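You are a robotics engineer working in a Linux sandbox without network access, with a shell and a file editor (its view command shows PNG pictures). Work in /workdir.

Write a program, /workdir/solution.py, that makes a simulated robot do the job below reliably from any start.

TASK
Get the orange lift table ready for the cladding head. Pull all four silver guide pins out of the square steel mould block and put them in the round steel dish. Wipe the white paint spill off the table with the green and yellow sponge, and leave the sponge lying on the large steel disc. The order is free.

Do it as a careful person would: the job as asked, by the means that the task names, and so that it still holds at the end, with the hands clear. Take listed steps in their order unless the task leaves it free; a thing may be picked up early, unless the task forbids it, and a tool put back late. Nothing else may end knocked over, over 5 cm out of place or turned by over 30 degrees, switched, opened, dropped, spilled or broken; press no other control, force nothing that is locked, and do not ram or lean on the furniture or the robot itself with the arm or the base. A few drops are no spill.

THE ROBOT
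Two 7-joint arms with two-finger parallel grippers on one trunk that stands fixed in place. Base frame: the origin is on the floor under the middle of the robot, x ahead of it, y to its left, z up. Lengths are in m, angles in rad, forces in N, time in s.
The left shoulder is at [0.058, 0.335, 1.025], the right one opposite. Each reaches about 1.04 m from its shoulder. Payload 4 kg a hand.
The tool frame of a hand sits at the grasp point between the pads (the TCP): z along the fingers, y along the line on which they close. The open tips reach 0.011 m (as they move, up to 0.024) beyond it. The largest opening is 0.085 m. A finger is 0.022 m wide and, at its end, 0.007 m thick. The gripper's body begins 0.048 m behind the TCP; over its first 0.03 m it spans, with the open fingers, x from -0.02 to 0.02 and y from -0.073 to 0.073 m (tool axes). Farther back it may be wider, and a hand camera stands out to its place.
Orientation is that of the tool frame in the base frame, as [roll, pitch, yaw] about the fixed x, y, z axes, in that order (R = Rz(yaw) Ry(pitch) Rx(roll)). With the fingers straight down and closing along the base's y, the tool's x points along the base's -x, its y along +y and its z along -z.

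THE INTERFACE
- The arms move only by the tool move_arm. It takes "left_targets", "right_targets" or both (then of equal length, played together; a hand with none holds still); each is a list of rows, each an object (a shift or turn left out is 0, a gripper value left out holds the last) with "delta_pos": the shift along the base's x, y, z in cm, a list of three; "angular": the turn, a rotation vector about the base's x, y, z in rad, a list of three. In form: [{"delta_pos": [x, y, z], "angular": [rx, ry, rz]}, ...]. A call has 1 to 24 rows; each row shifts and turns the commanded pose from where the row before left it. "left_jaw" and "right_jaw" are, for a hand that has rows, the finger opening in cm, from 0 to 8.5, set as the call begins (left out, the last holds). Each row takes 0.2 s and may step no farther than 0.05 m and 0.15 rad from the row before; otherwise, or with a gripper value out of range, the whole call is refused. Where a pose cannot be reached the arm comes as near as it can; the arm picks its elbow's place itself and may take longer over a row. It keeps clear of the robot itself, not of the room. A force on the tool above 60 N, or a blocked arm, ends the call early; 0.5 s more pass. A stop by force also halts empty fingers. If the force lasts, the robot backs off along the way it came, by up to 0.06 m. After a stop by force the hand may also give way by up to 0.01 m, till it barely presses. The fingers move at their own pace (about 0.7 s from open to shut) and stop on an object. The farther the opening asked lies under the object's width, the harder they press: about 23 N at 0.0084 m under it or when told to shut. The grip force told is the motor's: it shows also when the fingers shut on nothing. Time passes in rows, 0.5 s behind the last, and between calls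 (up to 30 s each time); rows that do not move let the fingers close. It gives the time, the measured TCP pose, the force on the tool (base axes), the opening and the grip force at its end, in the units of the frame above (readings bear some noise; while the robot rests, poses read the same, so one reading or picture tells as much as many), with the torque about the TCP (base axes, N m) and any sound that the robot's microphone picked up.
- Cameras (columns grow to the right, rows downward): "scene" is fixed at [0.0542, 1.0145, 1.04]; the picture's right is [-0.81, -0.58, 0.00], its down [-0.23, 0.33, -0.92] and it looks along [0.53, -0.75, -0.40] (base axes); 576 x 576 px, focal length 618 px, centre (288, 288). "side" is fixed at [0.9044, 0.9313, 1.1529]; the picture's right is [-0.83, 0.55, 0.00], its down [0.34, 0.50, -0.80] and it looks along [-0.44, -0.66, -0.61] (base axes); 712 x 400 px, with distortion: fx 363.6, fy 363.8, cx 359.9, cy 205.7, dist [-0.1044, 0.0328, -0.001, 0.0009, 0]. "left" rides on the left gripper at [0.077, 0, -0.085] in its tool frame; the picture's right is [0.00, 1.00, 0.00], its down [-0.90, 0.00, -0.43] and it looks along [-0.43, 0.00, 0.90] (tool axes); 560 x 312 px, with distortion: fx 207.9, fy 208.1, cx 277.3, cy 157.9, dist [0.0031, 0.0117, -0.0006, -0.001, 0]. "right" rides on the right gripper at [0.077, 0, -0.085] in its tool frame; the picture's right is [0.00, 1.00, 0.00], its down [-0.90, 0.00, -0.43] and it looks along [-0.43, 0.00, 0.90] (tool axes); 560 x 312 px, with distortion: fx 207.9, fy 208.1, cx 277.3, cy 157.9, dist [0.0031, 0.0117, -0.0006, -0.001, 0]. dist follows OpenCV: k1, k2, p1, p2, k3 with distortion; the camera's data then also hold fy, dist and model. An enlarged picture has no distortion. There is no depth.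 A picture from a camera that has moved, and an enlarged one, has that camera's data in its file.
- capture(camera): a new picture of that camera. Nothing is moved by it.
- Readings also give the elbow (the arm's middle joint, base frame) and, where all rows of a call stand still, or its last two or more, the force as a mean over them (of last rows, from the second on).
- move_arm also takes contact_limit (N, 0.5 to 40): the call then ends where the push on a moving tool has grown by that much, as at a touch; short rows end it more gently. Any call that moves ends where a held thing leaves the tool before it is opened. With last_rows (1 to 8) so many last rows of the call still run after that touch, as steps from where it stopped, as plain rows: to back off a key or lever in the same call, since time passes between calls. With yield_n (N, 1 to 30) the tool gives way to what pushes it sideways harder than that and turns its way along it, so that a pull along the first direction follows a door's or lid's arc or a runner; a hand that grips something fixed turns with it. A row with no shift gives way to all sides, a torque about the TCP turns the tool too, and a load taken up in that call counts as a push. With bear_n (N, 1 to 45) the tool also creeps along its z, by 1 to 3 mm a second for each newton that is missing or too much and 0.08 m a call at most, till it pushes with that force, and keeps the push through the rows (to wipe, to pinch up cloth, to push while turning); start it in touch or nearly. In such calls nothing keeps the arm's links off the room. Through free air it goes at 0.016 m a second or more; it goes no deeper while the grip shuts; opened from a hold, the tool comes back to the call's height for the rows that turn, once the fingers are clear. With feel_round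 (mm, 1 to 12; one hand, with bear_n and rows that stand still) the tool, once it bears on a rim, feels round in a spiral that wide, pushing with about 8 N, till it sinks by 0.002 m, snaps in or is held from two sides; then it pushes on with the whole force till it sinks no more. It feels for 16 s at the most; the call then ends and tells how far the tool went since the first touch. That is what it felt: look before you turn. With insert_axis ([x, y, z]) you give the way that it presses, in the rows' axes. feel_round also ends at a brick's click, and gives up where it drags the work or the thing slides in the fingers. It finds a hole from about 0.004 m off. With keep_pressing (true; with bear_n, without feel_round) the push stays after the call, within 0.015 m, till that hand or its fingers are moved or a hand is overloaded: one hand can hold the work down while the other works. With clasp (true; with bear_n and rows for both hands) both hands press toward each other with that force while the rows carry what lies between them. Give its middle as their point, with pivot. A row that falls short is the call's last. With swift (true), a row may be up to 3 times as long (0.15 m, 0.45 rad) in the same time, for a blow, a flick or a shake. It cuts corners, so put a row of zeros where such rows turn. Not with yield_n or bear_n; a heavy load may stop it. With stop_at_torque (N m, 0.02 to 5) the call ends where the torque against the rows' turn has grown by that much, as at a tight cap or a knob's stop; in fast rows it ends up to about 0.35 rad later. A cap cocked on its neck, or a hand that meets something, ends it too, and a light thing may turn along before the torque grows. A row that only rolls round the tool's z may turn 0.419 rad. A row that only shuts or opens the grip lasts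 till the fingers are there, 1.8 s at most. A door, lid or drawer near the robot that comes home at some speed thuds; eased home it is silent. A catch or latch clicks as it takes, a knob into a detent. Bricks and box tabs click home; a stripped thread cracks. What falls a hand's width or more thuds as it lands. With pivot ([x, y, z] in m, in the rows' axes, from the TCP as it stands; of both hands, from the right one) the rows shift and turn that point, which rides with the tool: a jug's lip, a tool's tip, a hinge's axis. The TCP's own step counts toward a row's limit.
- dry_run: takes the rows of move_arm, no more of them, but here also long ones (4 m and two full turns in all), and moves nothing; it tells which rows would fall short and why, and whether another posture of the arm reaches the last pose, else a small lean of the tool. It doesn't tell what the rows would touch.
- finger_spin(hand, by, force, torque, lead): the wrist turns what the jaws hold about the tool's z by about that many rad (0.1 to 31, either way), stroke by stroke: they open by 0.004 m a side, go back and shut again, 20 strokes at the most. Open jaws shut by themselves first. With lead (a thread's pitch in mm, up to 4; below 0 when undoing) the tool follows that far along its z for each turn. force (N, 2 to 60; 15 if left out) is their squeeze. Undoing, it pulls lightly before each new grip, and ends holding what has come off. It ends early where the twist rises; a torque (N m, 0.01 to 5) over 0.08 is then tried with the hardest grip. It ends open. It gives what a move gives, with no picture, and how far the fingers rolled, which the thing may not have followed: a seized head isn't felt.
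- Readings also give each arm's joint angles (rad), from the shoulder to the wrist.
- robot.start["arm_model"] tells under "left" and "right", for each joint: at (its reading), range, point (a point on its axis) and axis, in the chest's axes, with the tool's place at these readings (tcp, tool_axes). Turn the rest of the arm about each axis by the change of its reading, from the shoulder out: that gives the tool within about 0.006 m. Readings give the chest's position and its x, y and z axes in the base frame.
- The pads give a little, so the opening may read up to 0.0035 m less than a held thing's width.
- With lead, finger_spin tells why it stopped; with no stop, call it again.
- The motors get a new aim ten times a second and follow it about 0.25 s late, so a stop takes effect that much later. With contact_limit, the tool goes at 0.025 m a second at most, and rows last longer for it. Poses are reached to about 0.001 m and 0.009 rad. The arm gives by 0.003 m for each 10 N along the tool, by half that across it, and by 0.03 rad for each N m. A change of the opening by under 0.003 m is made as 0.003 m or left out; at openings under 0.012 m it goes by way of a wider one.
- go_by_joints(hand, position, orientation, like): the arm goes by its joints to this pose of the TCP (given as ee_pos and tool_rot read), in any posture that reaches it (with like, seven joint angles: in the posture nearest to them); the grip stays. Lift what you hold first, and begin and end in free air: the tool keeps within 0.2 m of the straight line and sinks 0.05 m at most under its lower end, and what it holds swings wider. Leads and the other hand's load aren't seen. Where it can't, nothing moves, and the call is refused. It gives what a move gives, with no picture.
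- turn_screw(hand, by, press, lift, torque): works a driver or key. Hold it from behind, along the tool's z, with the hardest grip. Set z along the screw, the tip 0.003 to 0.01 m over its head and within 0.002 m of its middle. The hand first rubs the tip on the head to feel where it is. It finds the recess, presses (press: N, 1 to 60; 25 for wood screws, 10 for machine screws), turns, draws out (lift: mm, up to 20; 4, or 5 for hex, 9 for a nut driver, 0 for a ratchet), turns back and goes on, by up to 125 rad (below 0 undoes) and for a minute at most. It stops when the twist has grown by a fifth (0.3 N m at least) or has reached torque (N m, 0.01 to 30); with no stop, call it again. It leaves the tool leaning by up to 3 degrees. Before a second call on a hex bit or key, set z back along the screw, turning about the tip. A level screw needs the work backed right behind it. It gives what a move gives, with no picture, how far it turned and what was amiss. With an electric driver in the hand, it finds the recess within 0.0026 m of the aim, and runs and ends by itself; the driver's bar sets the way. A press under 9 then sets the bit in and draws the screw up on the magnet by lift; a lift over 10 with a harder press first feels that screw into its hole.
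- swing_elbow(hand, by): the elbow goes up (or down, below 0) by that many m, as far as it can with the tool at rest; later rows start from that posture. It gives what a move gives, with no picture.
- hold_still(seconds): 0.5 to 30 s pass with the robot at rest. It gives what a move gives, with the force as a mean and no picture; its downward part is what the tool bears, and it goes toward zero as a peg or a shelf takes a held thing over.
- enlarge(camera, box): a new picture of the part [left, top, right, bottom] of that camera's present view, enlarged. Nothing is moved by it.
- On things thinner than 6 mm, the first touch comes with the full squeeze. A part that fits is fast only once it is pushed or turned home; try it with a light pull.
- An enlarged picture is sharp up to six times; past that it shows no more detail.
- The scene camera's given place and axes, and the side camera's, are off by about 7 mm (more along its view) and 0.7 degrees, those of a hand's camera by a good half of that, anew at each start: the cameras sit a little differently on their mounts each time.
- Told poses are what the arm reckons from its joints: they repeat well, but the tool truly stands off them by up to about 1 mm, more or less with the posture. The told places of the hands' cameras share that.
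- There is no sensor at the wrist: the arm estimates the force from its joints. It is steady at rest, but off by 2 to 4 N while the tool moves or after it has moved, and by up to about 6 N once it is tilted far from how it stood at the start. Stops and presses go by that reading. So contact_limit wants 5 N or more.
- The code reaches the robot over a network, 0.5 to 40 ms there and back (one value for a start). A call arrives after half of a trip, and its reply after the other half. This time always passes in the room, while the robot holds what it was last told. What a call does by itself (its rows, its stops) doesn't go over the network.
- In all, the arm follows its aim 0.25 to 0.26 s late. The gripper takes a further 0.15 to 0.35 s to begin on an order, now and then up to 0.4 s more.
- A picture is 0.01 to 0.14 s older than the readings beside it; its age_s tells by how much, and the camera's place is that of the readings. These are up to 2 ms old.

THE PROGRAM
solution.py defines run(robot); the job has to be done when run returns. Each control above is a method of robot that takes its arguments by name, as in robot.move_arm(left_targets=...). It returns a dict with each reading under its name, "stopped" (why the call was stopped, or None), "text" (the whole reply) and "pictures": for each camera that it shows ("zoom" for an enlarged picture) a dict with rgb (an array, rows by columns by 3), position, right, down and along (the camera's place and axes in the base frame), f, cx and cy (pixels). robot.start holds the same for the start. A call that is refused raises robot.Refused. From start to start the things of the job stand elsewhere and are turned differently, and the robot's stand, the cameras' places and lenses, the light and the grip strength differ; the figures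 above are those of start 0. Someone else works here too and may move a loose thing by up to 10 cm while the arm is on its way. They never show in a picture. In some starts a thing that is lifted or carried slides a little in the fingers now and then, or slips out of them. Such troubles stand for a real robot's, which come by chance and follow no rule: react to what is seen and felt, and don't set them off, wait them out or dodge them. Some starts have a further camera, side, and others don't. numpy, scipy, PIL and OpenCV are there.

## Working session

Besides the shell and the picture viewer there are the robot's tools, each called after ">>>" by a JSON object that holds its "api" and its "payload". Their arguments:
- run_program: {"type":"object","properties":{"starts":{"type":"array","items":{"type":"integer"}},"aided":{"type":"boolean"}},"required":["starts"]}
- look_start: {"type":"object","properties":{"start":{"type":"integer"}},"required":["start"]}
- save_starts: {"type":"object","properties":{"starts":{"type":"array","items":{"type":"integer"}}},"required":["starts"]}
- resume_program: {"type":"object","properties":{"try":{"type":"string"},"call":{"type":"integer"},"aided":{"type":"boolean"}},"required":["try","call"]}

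Start 0 reads:
time_s: 0.0
left_ee_pos: [0.4642, 0.6249, 0.8239]
left_tool_rot: [3.14, 0.002, 3.142]
left_force: [0.0, 0.0, 0.0]
left_torque: [0.0, 0.0, 0.0]
left_width: 0.0853
left_gripper_force: 0.0
left_joint angles: [-0.482, 0.7, 0.241, 1.632, -0.208, 0.833, -2.332]
left_elbow: [0.2989, 0.4608, 1.345]
right_ee_pos: [0.4602, 0.013, 0.811]
right_tool_rot: [-3.141, 0.002, -3.141]
right_force: [0.0, 0.0, 0.0]
right_torque: [0.0, 0.0, 0.0]
right_width: 0.0853
right_gripper_force: 0.1
right_joint angles: [0.627, 0.771, -0.134, 1.525, 0.126, 0.852, 2.334]
right_elbow: [0.3012, -0.163, 1.3271]
chest position: [0.0, -0.0001, 1.0249]
chest axes: [[1.0, 0.0, 0.0], [0.0, 1.0, 0.0], [0.0, 0.0, 1.0]]
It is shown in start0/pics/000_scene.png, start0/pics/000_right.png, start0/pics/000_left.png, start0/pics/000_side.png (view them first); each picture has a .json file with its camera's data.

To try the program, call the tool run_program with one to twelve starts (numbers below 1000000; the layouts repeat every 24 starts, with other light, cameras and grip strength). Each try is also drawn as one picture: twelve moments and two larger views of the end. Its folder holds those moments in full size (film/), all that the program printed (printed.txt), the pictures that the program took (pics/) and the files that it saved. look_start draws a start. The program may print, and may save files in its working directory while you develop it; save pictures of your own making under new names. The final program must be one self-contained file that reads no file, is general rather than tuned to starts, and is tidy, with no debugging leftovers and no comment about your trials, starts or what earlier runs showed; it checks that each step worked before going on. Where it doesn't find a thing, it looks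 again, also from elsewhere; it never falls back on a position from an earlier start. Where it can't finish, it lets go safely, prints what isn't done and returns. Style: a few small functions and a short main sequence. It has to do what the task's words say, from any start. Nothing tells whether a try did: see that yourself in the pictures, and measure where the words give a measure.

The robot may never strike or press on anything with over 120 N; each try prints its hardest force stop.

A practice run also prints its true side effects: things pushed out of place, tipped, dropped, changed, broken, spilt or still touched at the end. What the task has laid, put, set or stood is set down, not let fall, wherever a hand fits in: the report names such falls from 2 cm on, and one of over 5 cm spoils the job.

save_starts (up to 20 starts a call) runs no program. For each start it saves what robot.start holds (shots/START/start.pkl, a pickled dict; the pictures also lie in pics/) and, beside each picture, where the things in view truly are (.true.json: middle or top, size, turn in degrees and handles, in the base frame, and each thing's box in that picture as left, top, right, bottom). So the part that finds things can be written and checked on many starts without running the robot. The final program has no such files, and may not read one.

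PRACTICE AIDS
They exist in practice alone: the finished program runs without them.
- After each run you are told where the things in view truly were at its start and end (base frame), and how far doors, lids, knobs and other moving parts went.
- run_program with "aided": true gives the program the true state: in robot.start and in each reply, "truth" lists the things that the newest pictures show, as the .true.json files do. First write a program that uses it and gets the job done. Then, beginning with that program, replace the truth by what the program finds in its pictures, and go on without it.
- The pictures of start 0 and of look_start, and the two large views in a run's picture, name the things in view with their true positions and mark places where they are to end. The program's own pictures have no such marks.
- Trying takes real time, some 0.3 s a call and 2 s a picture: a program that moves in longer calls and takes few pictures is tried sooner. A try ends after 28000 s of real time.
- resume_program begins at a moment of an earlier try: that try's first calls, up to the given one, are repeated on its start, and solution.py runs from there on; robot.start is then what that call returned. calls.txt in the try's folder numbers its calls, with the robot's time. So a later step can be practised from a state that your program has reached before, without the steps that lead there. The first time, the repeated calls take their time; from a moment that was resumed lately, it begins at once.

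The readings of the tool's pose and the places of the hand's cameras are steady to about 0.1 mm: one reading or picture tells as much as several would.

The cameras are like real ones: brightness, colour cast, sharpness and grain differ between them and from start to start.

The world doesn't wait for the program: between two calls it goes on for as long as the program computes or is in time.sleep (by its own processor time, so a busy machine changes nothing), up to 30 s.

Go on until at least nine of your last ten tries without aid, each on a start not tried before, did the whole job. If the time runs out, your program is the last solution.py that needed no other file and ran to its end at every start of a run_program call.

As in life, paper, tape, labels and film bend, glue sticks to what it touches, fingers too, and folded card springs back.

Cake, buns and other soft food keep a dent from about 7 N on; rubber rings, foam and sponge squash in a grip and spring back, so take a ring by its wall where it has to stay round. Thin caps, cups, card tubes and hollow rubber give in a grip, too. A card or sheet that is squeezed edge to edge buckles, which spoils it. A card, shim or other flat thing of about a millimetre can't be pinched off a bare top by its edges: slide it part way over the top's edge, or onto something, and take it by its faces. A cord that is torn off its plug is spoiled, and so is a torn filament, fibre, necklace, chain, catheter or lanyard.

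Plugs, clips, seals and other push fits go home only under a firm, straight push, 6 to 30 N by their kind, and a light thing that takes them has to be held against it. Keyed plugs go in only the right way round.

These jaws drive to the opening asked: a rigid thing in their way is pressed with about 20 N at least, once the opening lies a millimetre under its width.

```bash
cd /workdir && ls -laR . | head -50 && cat start0/pics/*.json
```

```text
.:
total 16
drwxr-xr-x  4 agent agent 4096 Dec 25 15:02 .
drwxr-xr-x 22 root  root  4096 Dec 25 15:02 ..
drwxr-xr-x  2 agent agent 4096 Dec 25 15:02 pics
drwxr-xr-x  3 agent agent 4096 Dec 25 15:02 start0

./pics:
total 8
drwxr-xr-x 2 agent agent 4096 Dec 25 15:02 .
drwxr-xr-x 4 agent agent 4096 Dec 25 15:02 ..

./start0:
total 12
drwxr-xr-x 3 agent agent 4096 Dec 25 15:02 .
drwxr-xr-x 4 agent agent 4096 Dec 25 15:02 ..
drwxr-xr-x 2 agent agent 4096 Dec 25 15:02 pics

./start0/pics:
total 1432
drwxr-xr-x 2 agent agent   4096 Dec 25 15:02 .
drwxr-xr-x 3 agent agent   4096 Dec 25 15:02 ..
-rw-r--r-- 1 agent agent    273 Jan  1  1970 000_left.json
-rw-r--r-- 1 agent agent 259721 Jan  1  1970 000_left.png
-rw-r--r-- 1 agent agent    273 Jan  1  1970 000_right.json
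-rw-r--r-- 1 agent agent 290673 Jan  1  1970 000_right.png
-rw-r--r-- 1 agent agent    196 Jan  1  1970 000_scene.json
-rw-r--r-- 1 agent agent 482245 Jan  1  1970 000_scene.png
-rw-r--r-- 1 agent agent    274 Jan  1  1970 000_side.json
-rw-r--r-- 1 agent agent 402997 Jan  1  1970 000_side.png
{"position": [0.3861, 0.6252, 0.9079], "right": [0.0017, 1.0, 0.0024], "down": [0.9022, -0.0025, 0.4313], "along": [0.4313, 0.0015, -0.9022], "f": 207.9, "cx": 277.3, "cy": 157.9, "fy": 208.1, "dist": [0.0031, 0.0117, -0.0006, -0.001, 0], "model": "radial", "age_s": 0.038}{"position": [0.3832, 0.0123, 0.8956], "right": [0.0017, 1.0, 0.0016], "down": [0.9022, -0.0022, 0.4312], "along": [0.4312, 0.0006, -0.9022], "f": 207.9, "cx": 277.3, "cy": 157.9, "fy": 208.1, "dist": [0.0031, 0.0117, -0.0006, -0.001, 0], "model": "radial", "age_s": 0.044}{"position": [0.0542, 1.0145, 1.04], "right": [-0.8145, -0.5802, 0.0], "down": [-0.2323, 0.326, -0.9164], "along": [0.5317, -0.7464, -0.4003], "f": 617.9, "cx": 288.0, "cy": 288.0, "age_s": 0.036}{"position": [0.9044, 0.9313, 1.1529], "right": [-0.8332, 0.5529, 0.0], "down": [0.335, 0.5048, -0.7956], "along": [-0.4399, -0.6629, -0.6058], "f": 363.6, "cx": 359.9, "cy": 205.7, "fy": 363.8, "dist": [-0.1044, 0.0328, -0.001, 0.0009, 0], "model": "radial", "age_s": 0.03}
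```

View /workdir/start0/pics/000_scene.png

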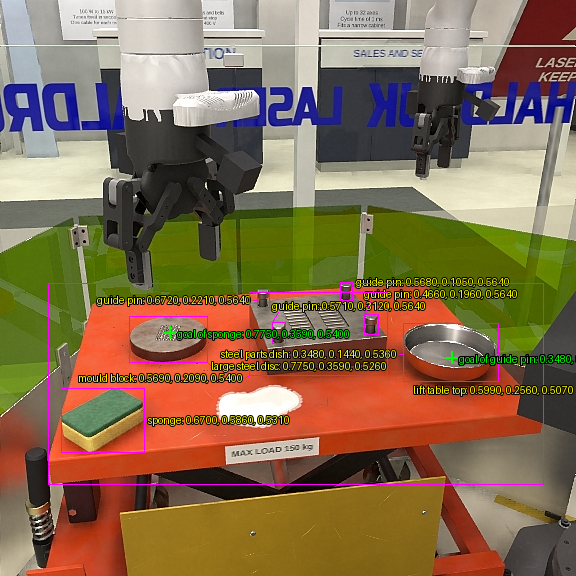

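View /workdir/start0/pics/000_right.png

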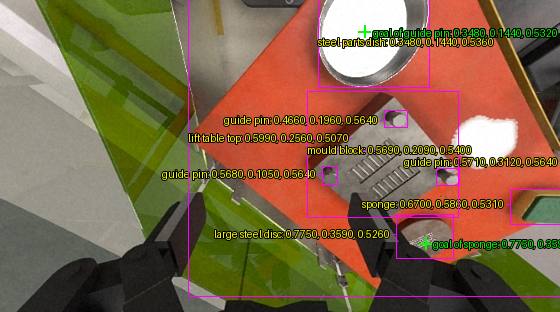

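View /workdir/start0/pics/000_left.png

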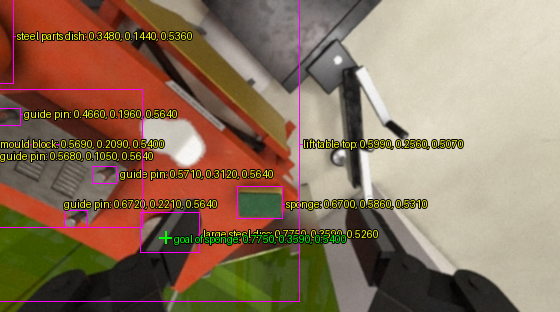

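View /workdir/start0/pics/000_side.png

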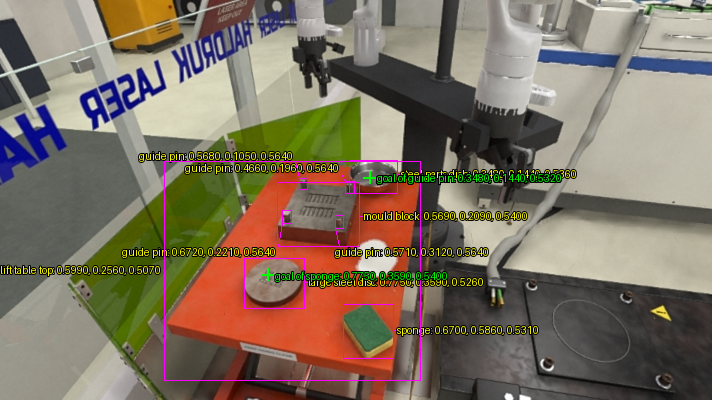

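>>> {"api": "save_starts", "payload": {"starts": [0,1,2,3,4,5,6,7,8,9,10,11,12,13,14,15,16,17,18,19]}}

```text
shots/0: start.pkl, pics/000_scene.true.json, pics/000_right.true.json, pics/000_left.true.json, pics/000_side.true.json
shots/1: start.pkl, pics/000_scene.true.json, pics/000_right.true.json, pics/000_left.true.json, pics/000_side.true.json
shots/2: start.pkl, pics/000_scene.true.json, pics/000_right.true.json, pics/000_left.true.json, pics/000_side.true.json
shots/3: start.pkl, pics/000_scene.true.json, pics/000_right.true.json, pics/000_left.true.json, pics/000_side.true.json
shots/4: start.pkl, pics/000_scene.true.json, pics/000_right.true.json, pics/000_left.true.json, pics/000_side.true.json
shots/5: start.pkl, pics/000_scene.true.json, pics/000_right.true.json, pics/000_left.true.json, pics/000_side.true.json
shots/6: start.pkl, pics/000_scene.true.json, pics/000_right.true.json, pics/000_left.true.json, pics/000_side.true.json
shots/7: start.pkl, pics/000_scene.true.json, pics/000_right.true.json, pics/000_left.true.json, pics/000_side.true.json
shots/8: start.pkl, pics/000_scene.true.json, pics/000_right.true.json, pics/000_left.true.json, pics/000_side.true.json
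shots/9: start.pkl, pics/000_scene.true.json, pics/000_right.true.json, pics/000_left.true.json, pics/000_side.true.json
shots/10: start.pkl, pics/000_scene.true.json, pics/000_right.true.json, pics/000_left.true.json, pics/000_side.true.json
shots/11: start.pkl, pics/000_scene.true.json, pics/000_right.true.json, pics/000_left.true.json, pics/000_side.true.json
shots/12: start.pkl, pics/000_scene.true.json, pics/000_right.true.json, pics/000_left.true.json, pics/000_side.true.json
shots/13: start.pkl, pics/000_scene.true.json, pics/000_right.true.json, pics/000_left.true.json, pics/000_side.true.json
shots/14: start.pkl, pics/000_scene.true.json, pics/000_right.true.json, pics/000_left.true.json, pics/000_side.true.json
shots/15: start.pkl, pics/000_scene.true.json, pics/000_right.true.json, pics/000_left.true.json, pics/000_side.true.json
shots/16: start.pkl, pics/000_scene.true.json, pics/000_right.true.json, pics/000_left.true.json, pics/000_side.true.json
shots/17: start.pkl, pics/000_scene.true.json, pics/000_right.true.json, pics/000_left.true.json, pics/000_side.true.json
shots/18: start.pkl, pics/000_scene.true.json, pics/000_right.true.json, pics/000_left.true.json, pics/000_side.true.json
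shots/19: start.pkl, pics/000_scene.true.json, pics/000_right.true.json, pics/000_left.true.json, pics/000_side.true.json
```

```bash
cd /workdir && ls -R shots | head -40; nproc; free -g; python3 -V; python3 -c "import cv2, scipy, numpy; print(cv2.__version__, scipy.__version__, numpy.__version__)"; pip list 2>/dev/null
```

```text
shots:
0
1
10
11
12
13
14
15
16
17
18
19
2
3
4
5
6
7
8
9

shots/0:
pics
start.pkl

shots/0/pics:
000_left.json
000_left.png
000_left.true.json
000_right.json
000_right.png
000_right.true.json
000_scene.json
000_scene.png
000_scene.true.json
000_side.json
000_side.png
000_side.true.json

2
               total        used        free      shared  buff/cache   available
Mem:               3           0           3           0           0           3
Swap:              0           0           0
Python 3.13.15
4.12.0 1.16.1 2.3.5
```

```bash
cd /workdir && cat shots/0/pics/000_scene.true.json; echo; python3 -c "
import pickle
s=pickle.load(open('shots/0/start.pkl','rb'))
for k,v in s.items():
    if k=='pictures':
        for c,p in v.items(): print(c,{a:(b if a!='rgb' else b.shape) for a,b in p.items()})
    else: print(k,repr(v))
"
```

```text
{"time_s": 0.0, "things": [{"name": "guide pin", "centre": [0.571, 0.312, 0.564], "size": [0.021, 0.021, 0.058], "yaw": -135.0, "tilt": 0, "foot_top_z": [0.535, 0.593], "box": [272, 322, 285, 343]}, {"name": "steel parts dish", "centre": [0.348, 0.144, 0.536], "size": [0.15, 0.146, 0.042], "yaw": -51.0, "tilt": 0, "foot_top_z": [0.515, 0.557], "box": [403, 323, 498, 381]}, {"name": "guide pin", "centre": [0.466, 0.196, 0.564], "size": [0.021, 0.021, 0.058], "yaw": -135.0, "tilt": 0, "foot_top_z": [0.535, 0.593], "box": [364, 314, 378, 334]}, {"name": "guide pin", "centre": [0.672, 0.221, 0.564], "size":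 [0.021, 0.021, 0.058], "yaw": -135.0, "tilt": 0, "foot_top_z": [0.535, 0.593], "box": [257, 289, 269, 307]}, {"name": "guide pin", "centre": [0.568, 0.105, 0.564], "size": [0.021, 0.021, 0.058], "yaw": -135.0, "tilt": 0, "foot_top_z": [0.535, 0.593], "box": [340, 282, 352, 300]}, {"name": "sponge", "centre": [0.67, 0.586, 0.531], "corners": [[0.698, 0.54, 0.518], [0.701, 0.63, 0.532], [0.641, 0.632, 0.518], [0.638, 0.542, 0.518]], "top_z": 0.547, "box": [61, 388, 144, 452]}, {"name": "large steel disc", "centre": [0.775, 0.359, 0.526], "size": [0.132, 0.132, 0.022], "yaw": -56.0, "tilt": 0, "foot_top_z": [0.515, 0.537], "box": [129, 316, 207, 362]}, {"name": "mould block", "centre": [0.569, 0.209, 0.54], "size": [0.2, 0.18, 0.05], "yaw": -132.0, "tilt": 0, "foot_top_z": [0.515, 0.565], "box": [249, 292, 387, 375]}, {"name": "lift table top", "centre": [0.599, 0.256, 0.507], "moves": "slides", "axis": [0.0, 0.0, 1.0], "now": -0.0, "shut_open": [-0.16, 0.16], "box": [48, 283, 543, 484]}]}
stopped None
text 'time_s: 0.0\nleft_ee_pos: [0.4642, 0.6249, 0.8239]\nleft_tool_rot: [3.14, 0.002, 3.142]\nleft_force: [0.0, 0.0, 0.0]\nleft_torque: [0.0, 0.0, 0.0]\nleft_width: 0.0853\nleft_gripper_force: 0.0\nleft_joint angles: [-0.482, 0.7, 0.241, 1.632, -0.208, 0.833, -2.332]\nleft_elbow: [0.2989, 0.4608, 1.345]\nright_ee_pos: [0.4602, 0.013, 0.811]\nright_tool_rot: [-3.141, 0.002, -3.141]\nright_force: [0.0, 0.0, 0.0]\nright_torque: [0.0, 0.0, 0.0]\nright_width: 0.0853\nright_gripper_force: 0.1\nright_joint angles: [0.627, 0.771, -0.134, 1.525, 0.126, 0.852, 2.334]\nright_elbow: [0.3012, -0.163, 1.3271]\nchest position: [0.0, -0.0001, 1.0249]\nchest axes: [[1.0, 0.0, 0.0], [0.0, 1.0, 0.0], [0.0, 0.0, 1.0]]'
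time_s 0.0
left_ee_pos [0.4642, 0.6249, 0.8239]
left_tool_rot [3.14, 0.002, 3.142]
left_force [0.0, 0.0, 0.0]
left_torque [0.0, 0.0, 0.0]
left_width 0.0853
left_gripper_force 0.0
left_joint angles [-0.482, 0.7, 0.241, 1.632, -0.208, 0.833, -2.332]
left_elbow [0.2989, 0.4608, 1.345]
right_ee_pos [0.4602, 0.013, 0.811]
right_tool_rot [-3.141, 0.002, -3.141]
right_force [0.0, 0.0, 0.0]
right_torque [0.0, 0.0, 0.0]
right_width 0.0853
right_gripper_force 0.1
right_joint angles [0.627, 0.771, -0.134, 1.525, 0.126, 0.852, 2.334]
right_elbow [0.3012, -0.163, 1.3271]
chest position [0.0, -0.0001, 1.0249]
chest axes [[1.0, 0.0, 0.0], [0.0, 1.0, 0.0], [0.0, 0.0, 1.0]]
scene {'position': array([0.0542, 1.0145, 1.04  ]), 'right': array([-0.8145, -0.5802,  0.    ]), 'down': array([-0.2323,  0.326 , -0.9164]), 'along': array([ 0.5317, -0.7464, -0.4003]), 'f': 617.9, 'cx': 288.0, 'cy': 288.0, 'age_s': 0.036, 'rgb': (576, 576, 3)}
right {'position': array([0.3832, 0.0123, 0.8956]), 'right': array([0.0017, 1.    , 0.0016]), 'down': array([ 0.9022, -0.0022,  0.4312]), 'along': array([ 4.312e-01,  6.000e-04, -9.022e-01]), 'f': 207.9, 'cx': 277.3, 'cy': 157.9, 'fy': 208.1, 'dist': array([ 0.0031,  0.0117, -0.0006, -0.001 ,  0.    ]), 'model': 'radial', 'age_s': 0.044, 'rgb': (312, 560, 3)}
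left {'position': array([0.3861, 0.6252, 0.9079]), 'right': array([0.0017, 1.    , 0.0024]), 'down': array([ 0.9022, -0.0025,  0.4313]), 'along': array([ 0.4313,  0.0015, -0.9022]), 'f': 207.9, 'cx': 277.3, 'cy': 157.9, 'fy': 208.1, 'dist': array([ 0.0031,  0.0117, -0.0006, -0.001 ,  0.    ]), 'model': 'radial', 'age_s': 0.038, 'rgb': (312, 560, 3)}
side {'position': array([0.9044, 0.9313, 1.1529]), 'right': array([-0.8332,  0.5529,  0.    ]), 'down': array([ 0.335 ,  0.5048, -0.7956]), 'along': array([-0.4399, -0.6629, -0.6058]), 'f': 363.6, 'cx': 359.9, 'cy': 205.7, 'fy': 363.8, 'dist': array([-0.1044,  0.0328, -0.001 ,  0.0009,  0.    ]), 'model': 'radial', 'age_s': 0.03, 'rgb': (400, 712, 3)}
arm_model {'left': {'at': [-0.48241, 0.70058, 0.24016, 1.63206, -0.20839, 0.83252, -2.33263], 'range': [[-3.05433, 3.05433], [-2.19911, 2.19911], [-3.05433, 3.05433], [0.03491, 2.53073], [-3.05433, 3.05433], [-2.04204, 2.04204], [-3.05433, 3.05433]], 'point': [[0.06, 0.33, -0.1284], [0.0575, 0.3348, 0.0], [0.1747, 0.4033, 0.1608], [0.2987, 0.4613, 0.3207], [0.4093, 0.568, 0.1797], [0.4636, 0.6246, 0.1085], [0.4639, 0.6247, -0.0589]], 'axis': [[0.0, 0.0, -1.0], [-0.4639, 0.8859, 0.0], [0.5711, 0.2991, 0.7645], [-0.6116, 0.7761, 0.1533], [0.5115, 0.5358, -0.6718], [-0.7232, 0.6906, 0.0001], [0.001, 0.0012, -1.0]], 'slides': [False, False, False, False, False, False, False], 'tcp': [0.464, 0.6249, -0.201], 'tool_axes': [[-1.0, 0.0005, -0.001], [0.0005, 1.0, 0.0012], [0.001, 0.0012, -1.0]]}, 'right': {'at': [0.62622, 0.77213, -0.13509, 1.52612, 0.12636, 0.85137, 2.3342], 'range': [[-3.05433, 3.05433], [-2.19911, 2.19911], [-3.05433, 3.05433], [0.03491, 2.53073], [-3.05433, 3.05433], [-2.04204, 2.04204], [-3.05433, 3.05433]], 'point': [[0.06, -0.33, -0.1284], [0.0632, -0.3344, 0.0],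 [0.1858, -0.2535, 0.1507], [0.3005, -0.1627, 0.3021], [0.4049, -0.0448, 0.1654], [0.46, 0.0129, 0.0957], [0.46, 0.013, -0.0718]], 'axis': [[0.0, 0.0, 1.0], [-0.5861, 0.8102, 0.0], [-0.5652, -0.4089, -0.7165], [-0.659, 0.7462, 0.094], [-0.521, -0.5431, 0.6585], [-0.7221, 0.6918, -0.0008], [-0.001, 0.0001, 1.0]], 'slides': [False, False, False, False, False, False, False], 'tcp': [0.4602, 0.013, -0.2138], 'tool_axes': [[-1.0, 0.0006, -0.001], [0.0006, 1.0, -0.0001], [0.001, -0.0001, -1.0]]}}
```

>>> {"api": "save_starts", "payload": {"starts": [20,21,22,23]}}

```text
shots/20: start.pkl, pics/000_scene.true.json, pics/000_right.true.json, pics/000_left.true.json, pics/000_side.true.json
shots/21: start.pkl, pics/000_scene.true.json, pics/000_right.true.json, pics/000_left.true.json, pics/000_side.true.json
shots/22: start.pkl, pics/000_scene.true.json, pics/000_right.true.json, pics/000_left.true.json, pics/000_side.true.json
shots/23: start.pkl, pics/000_scene.true.json, pics/000_right.true.json, pics/000_left.true.json, pics/000_side.true.json
```

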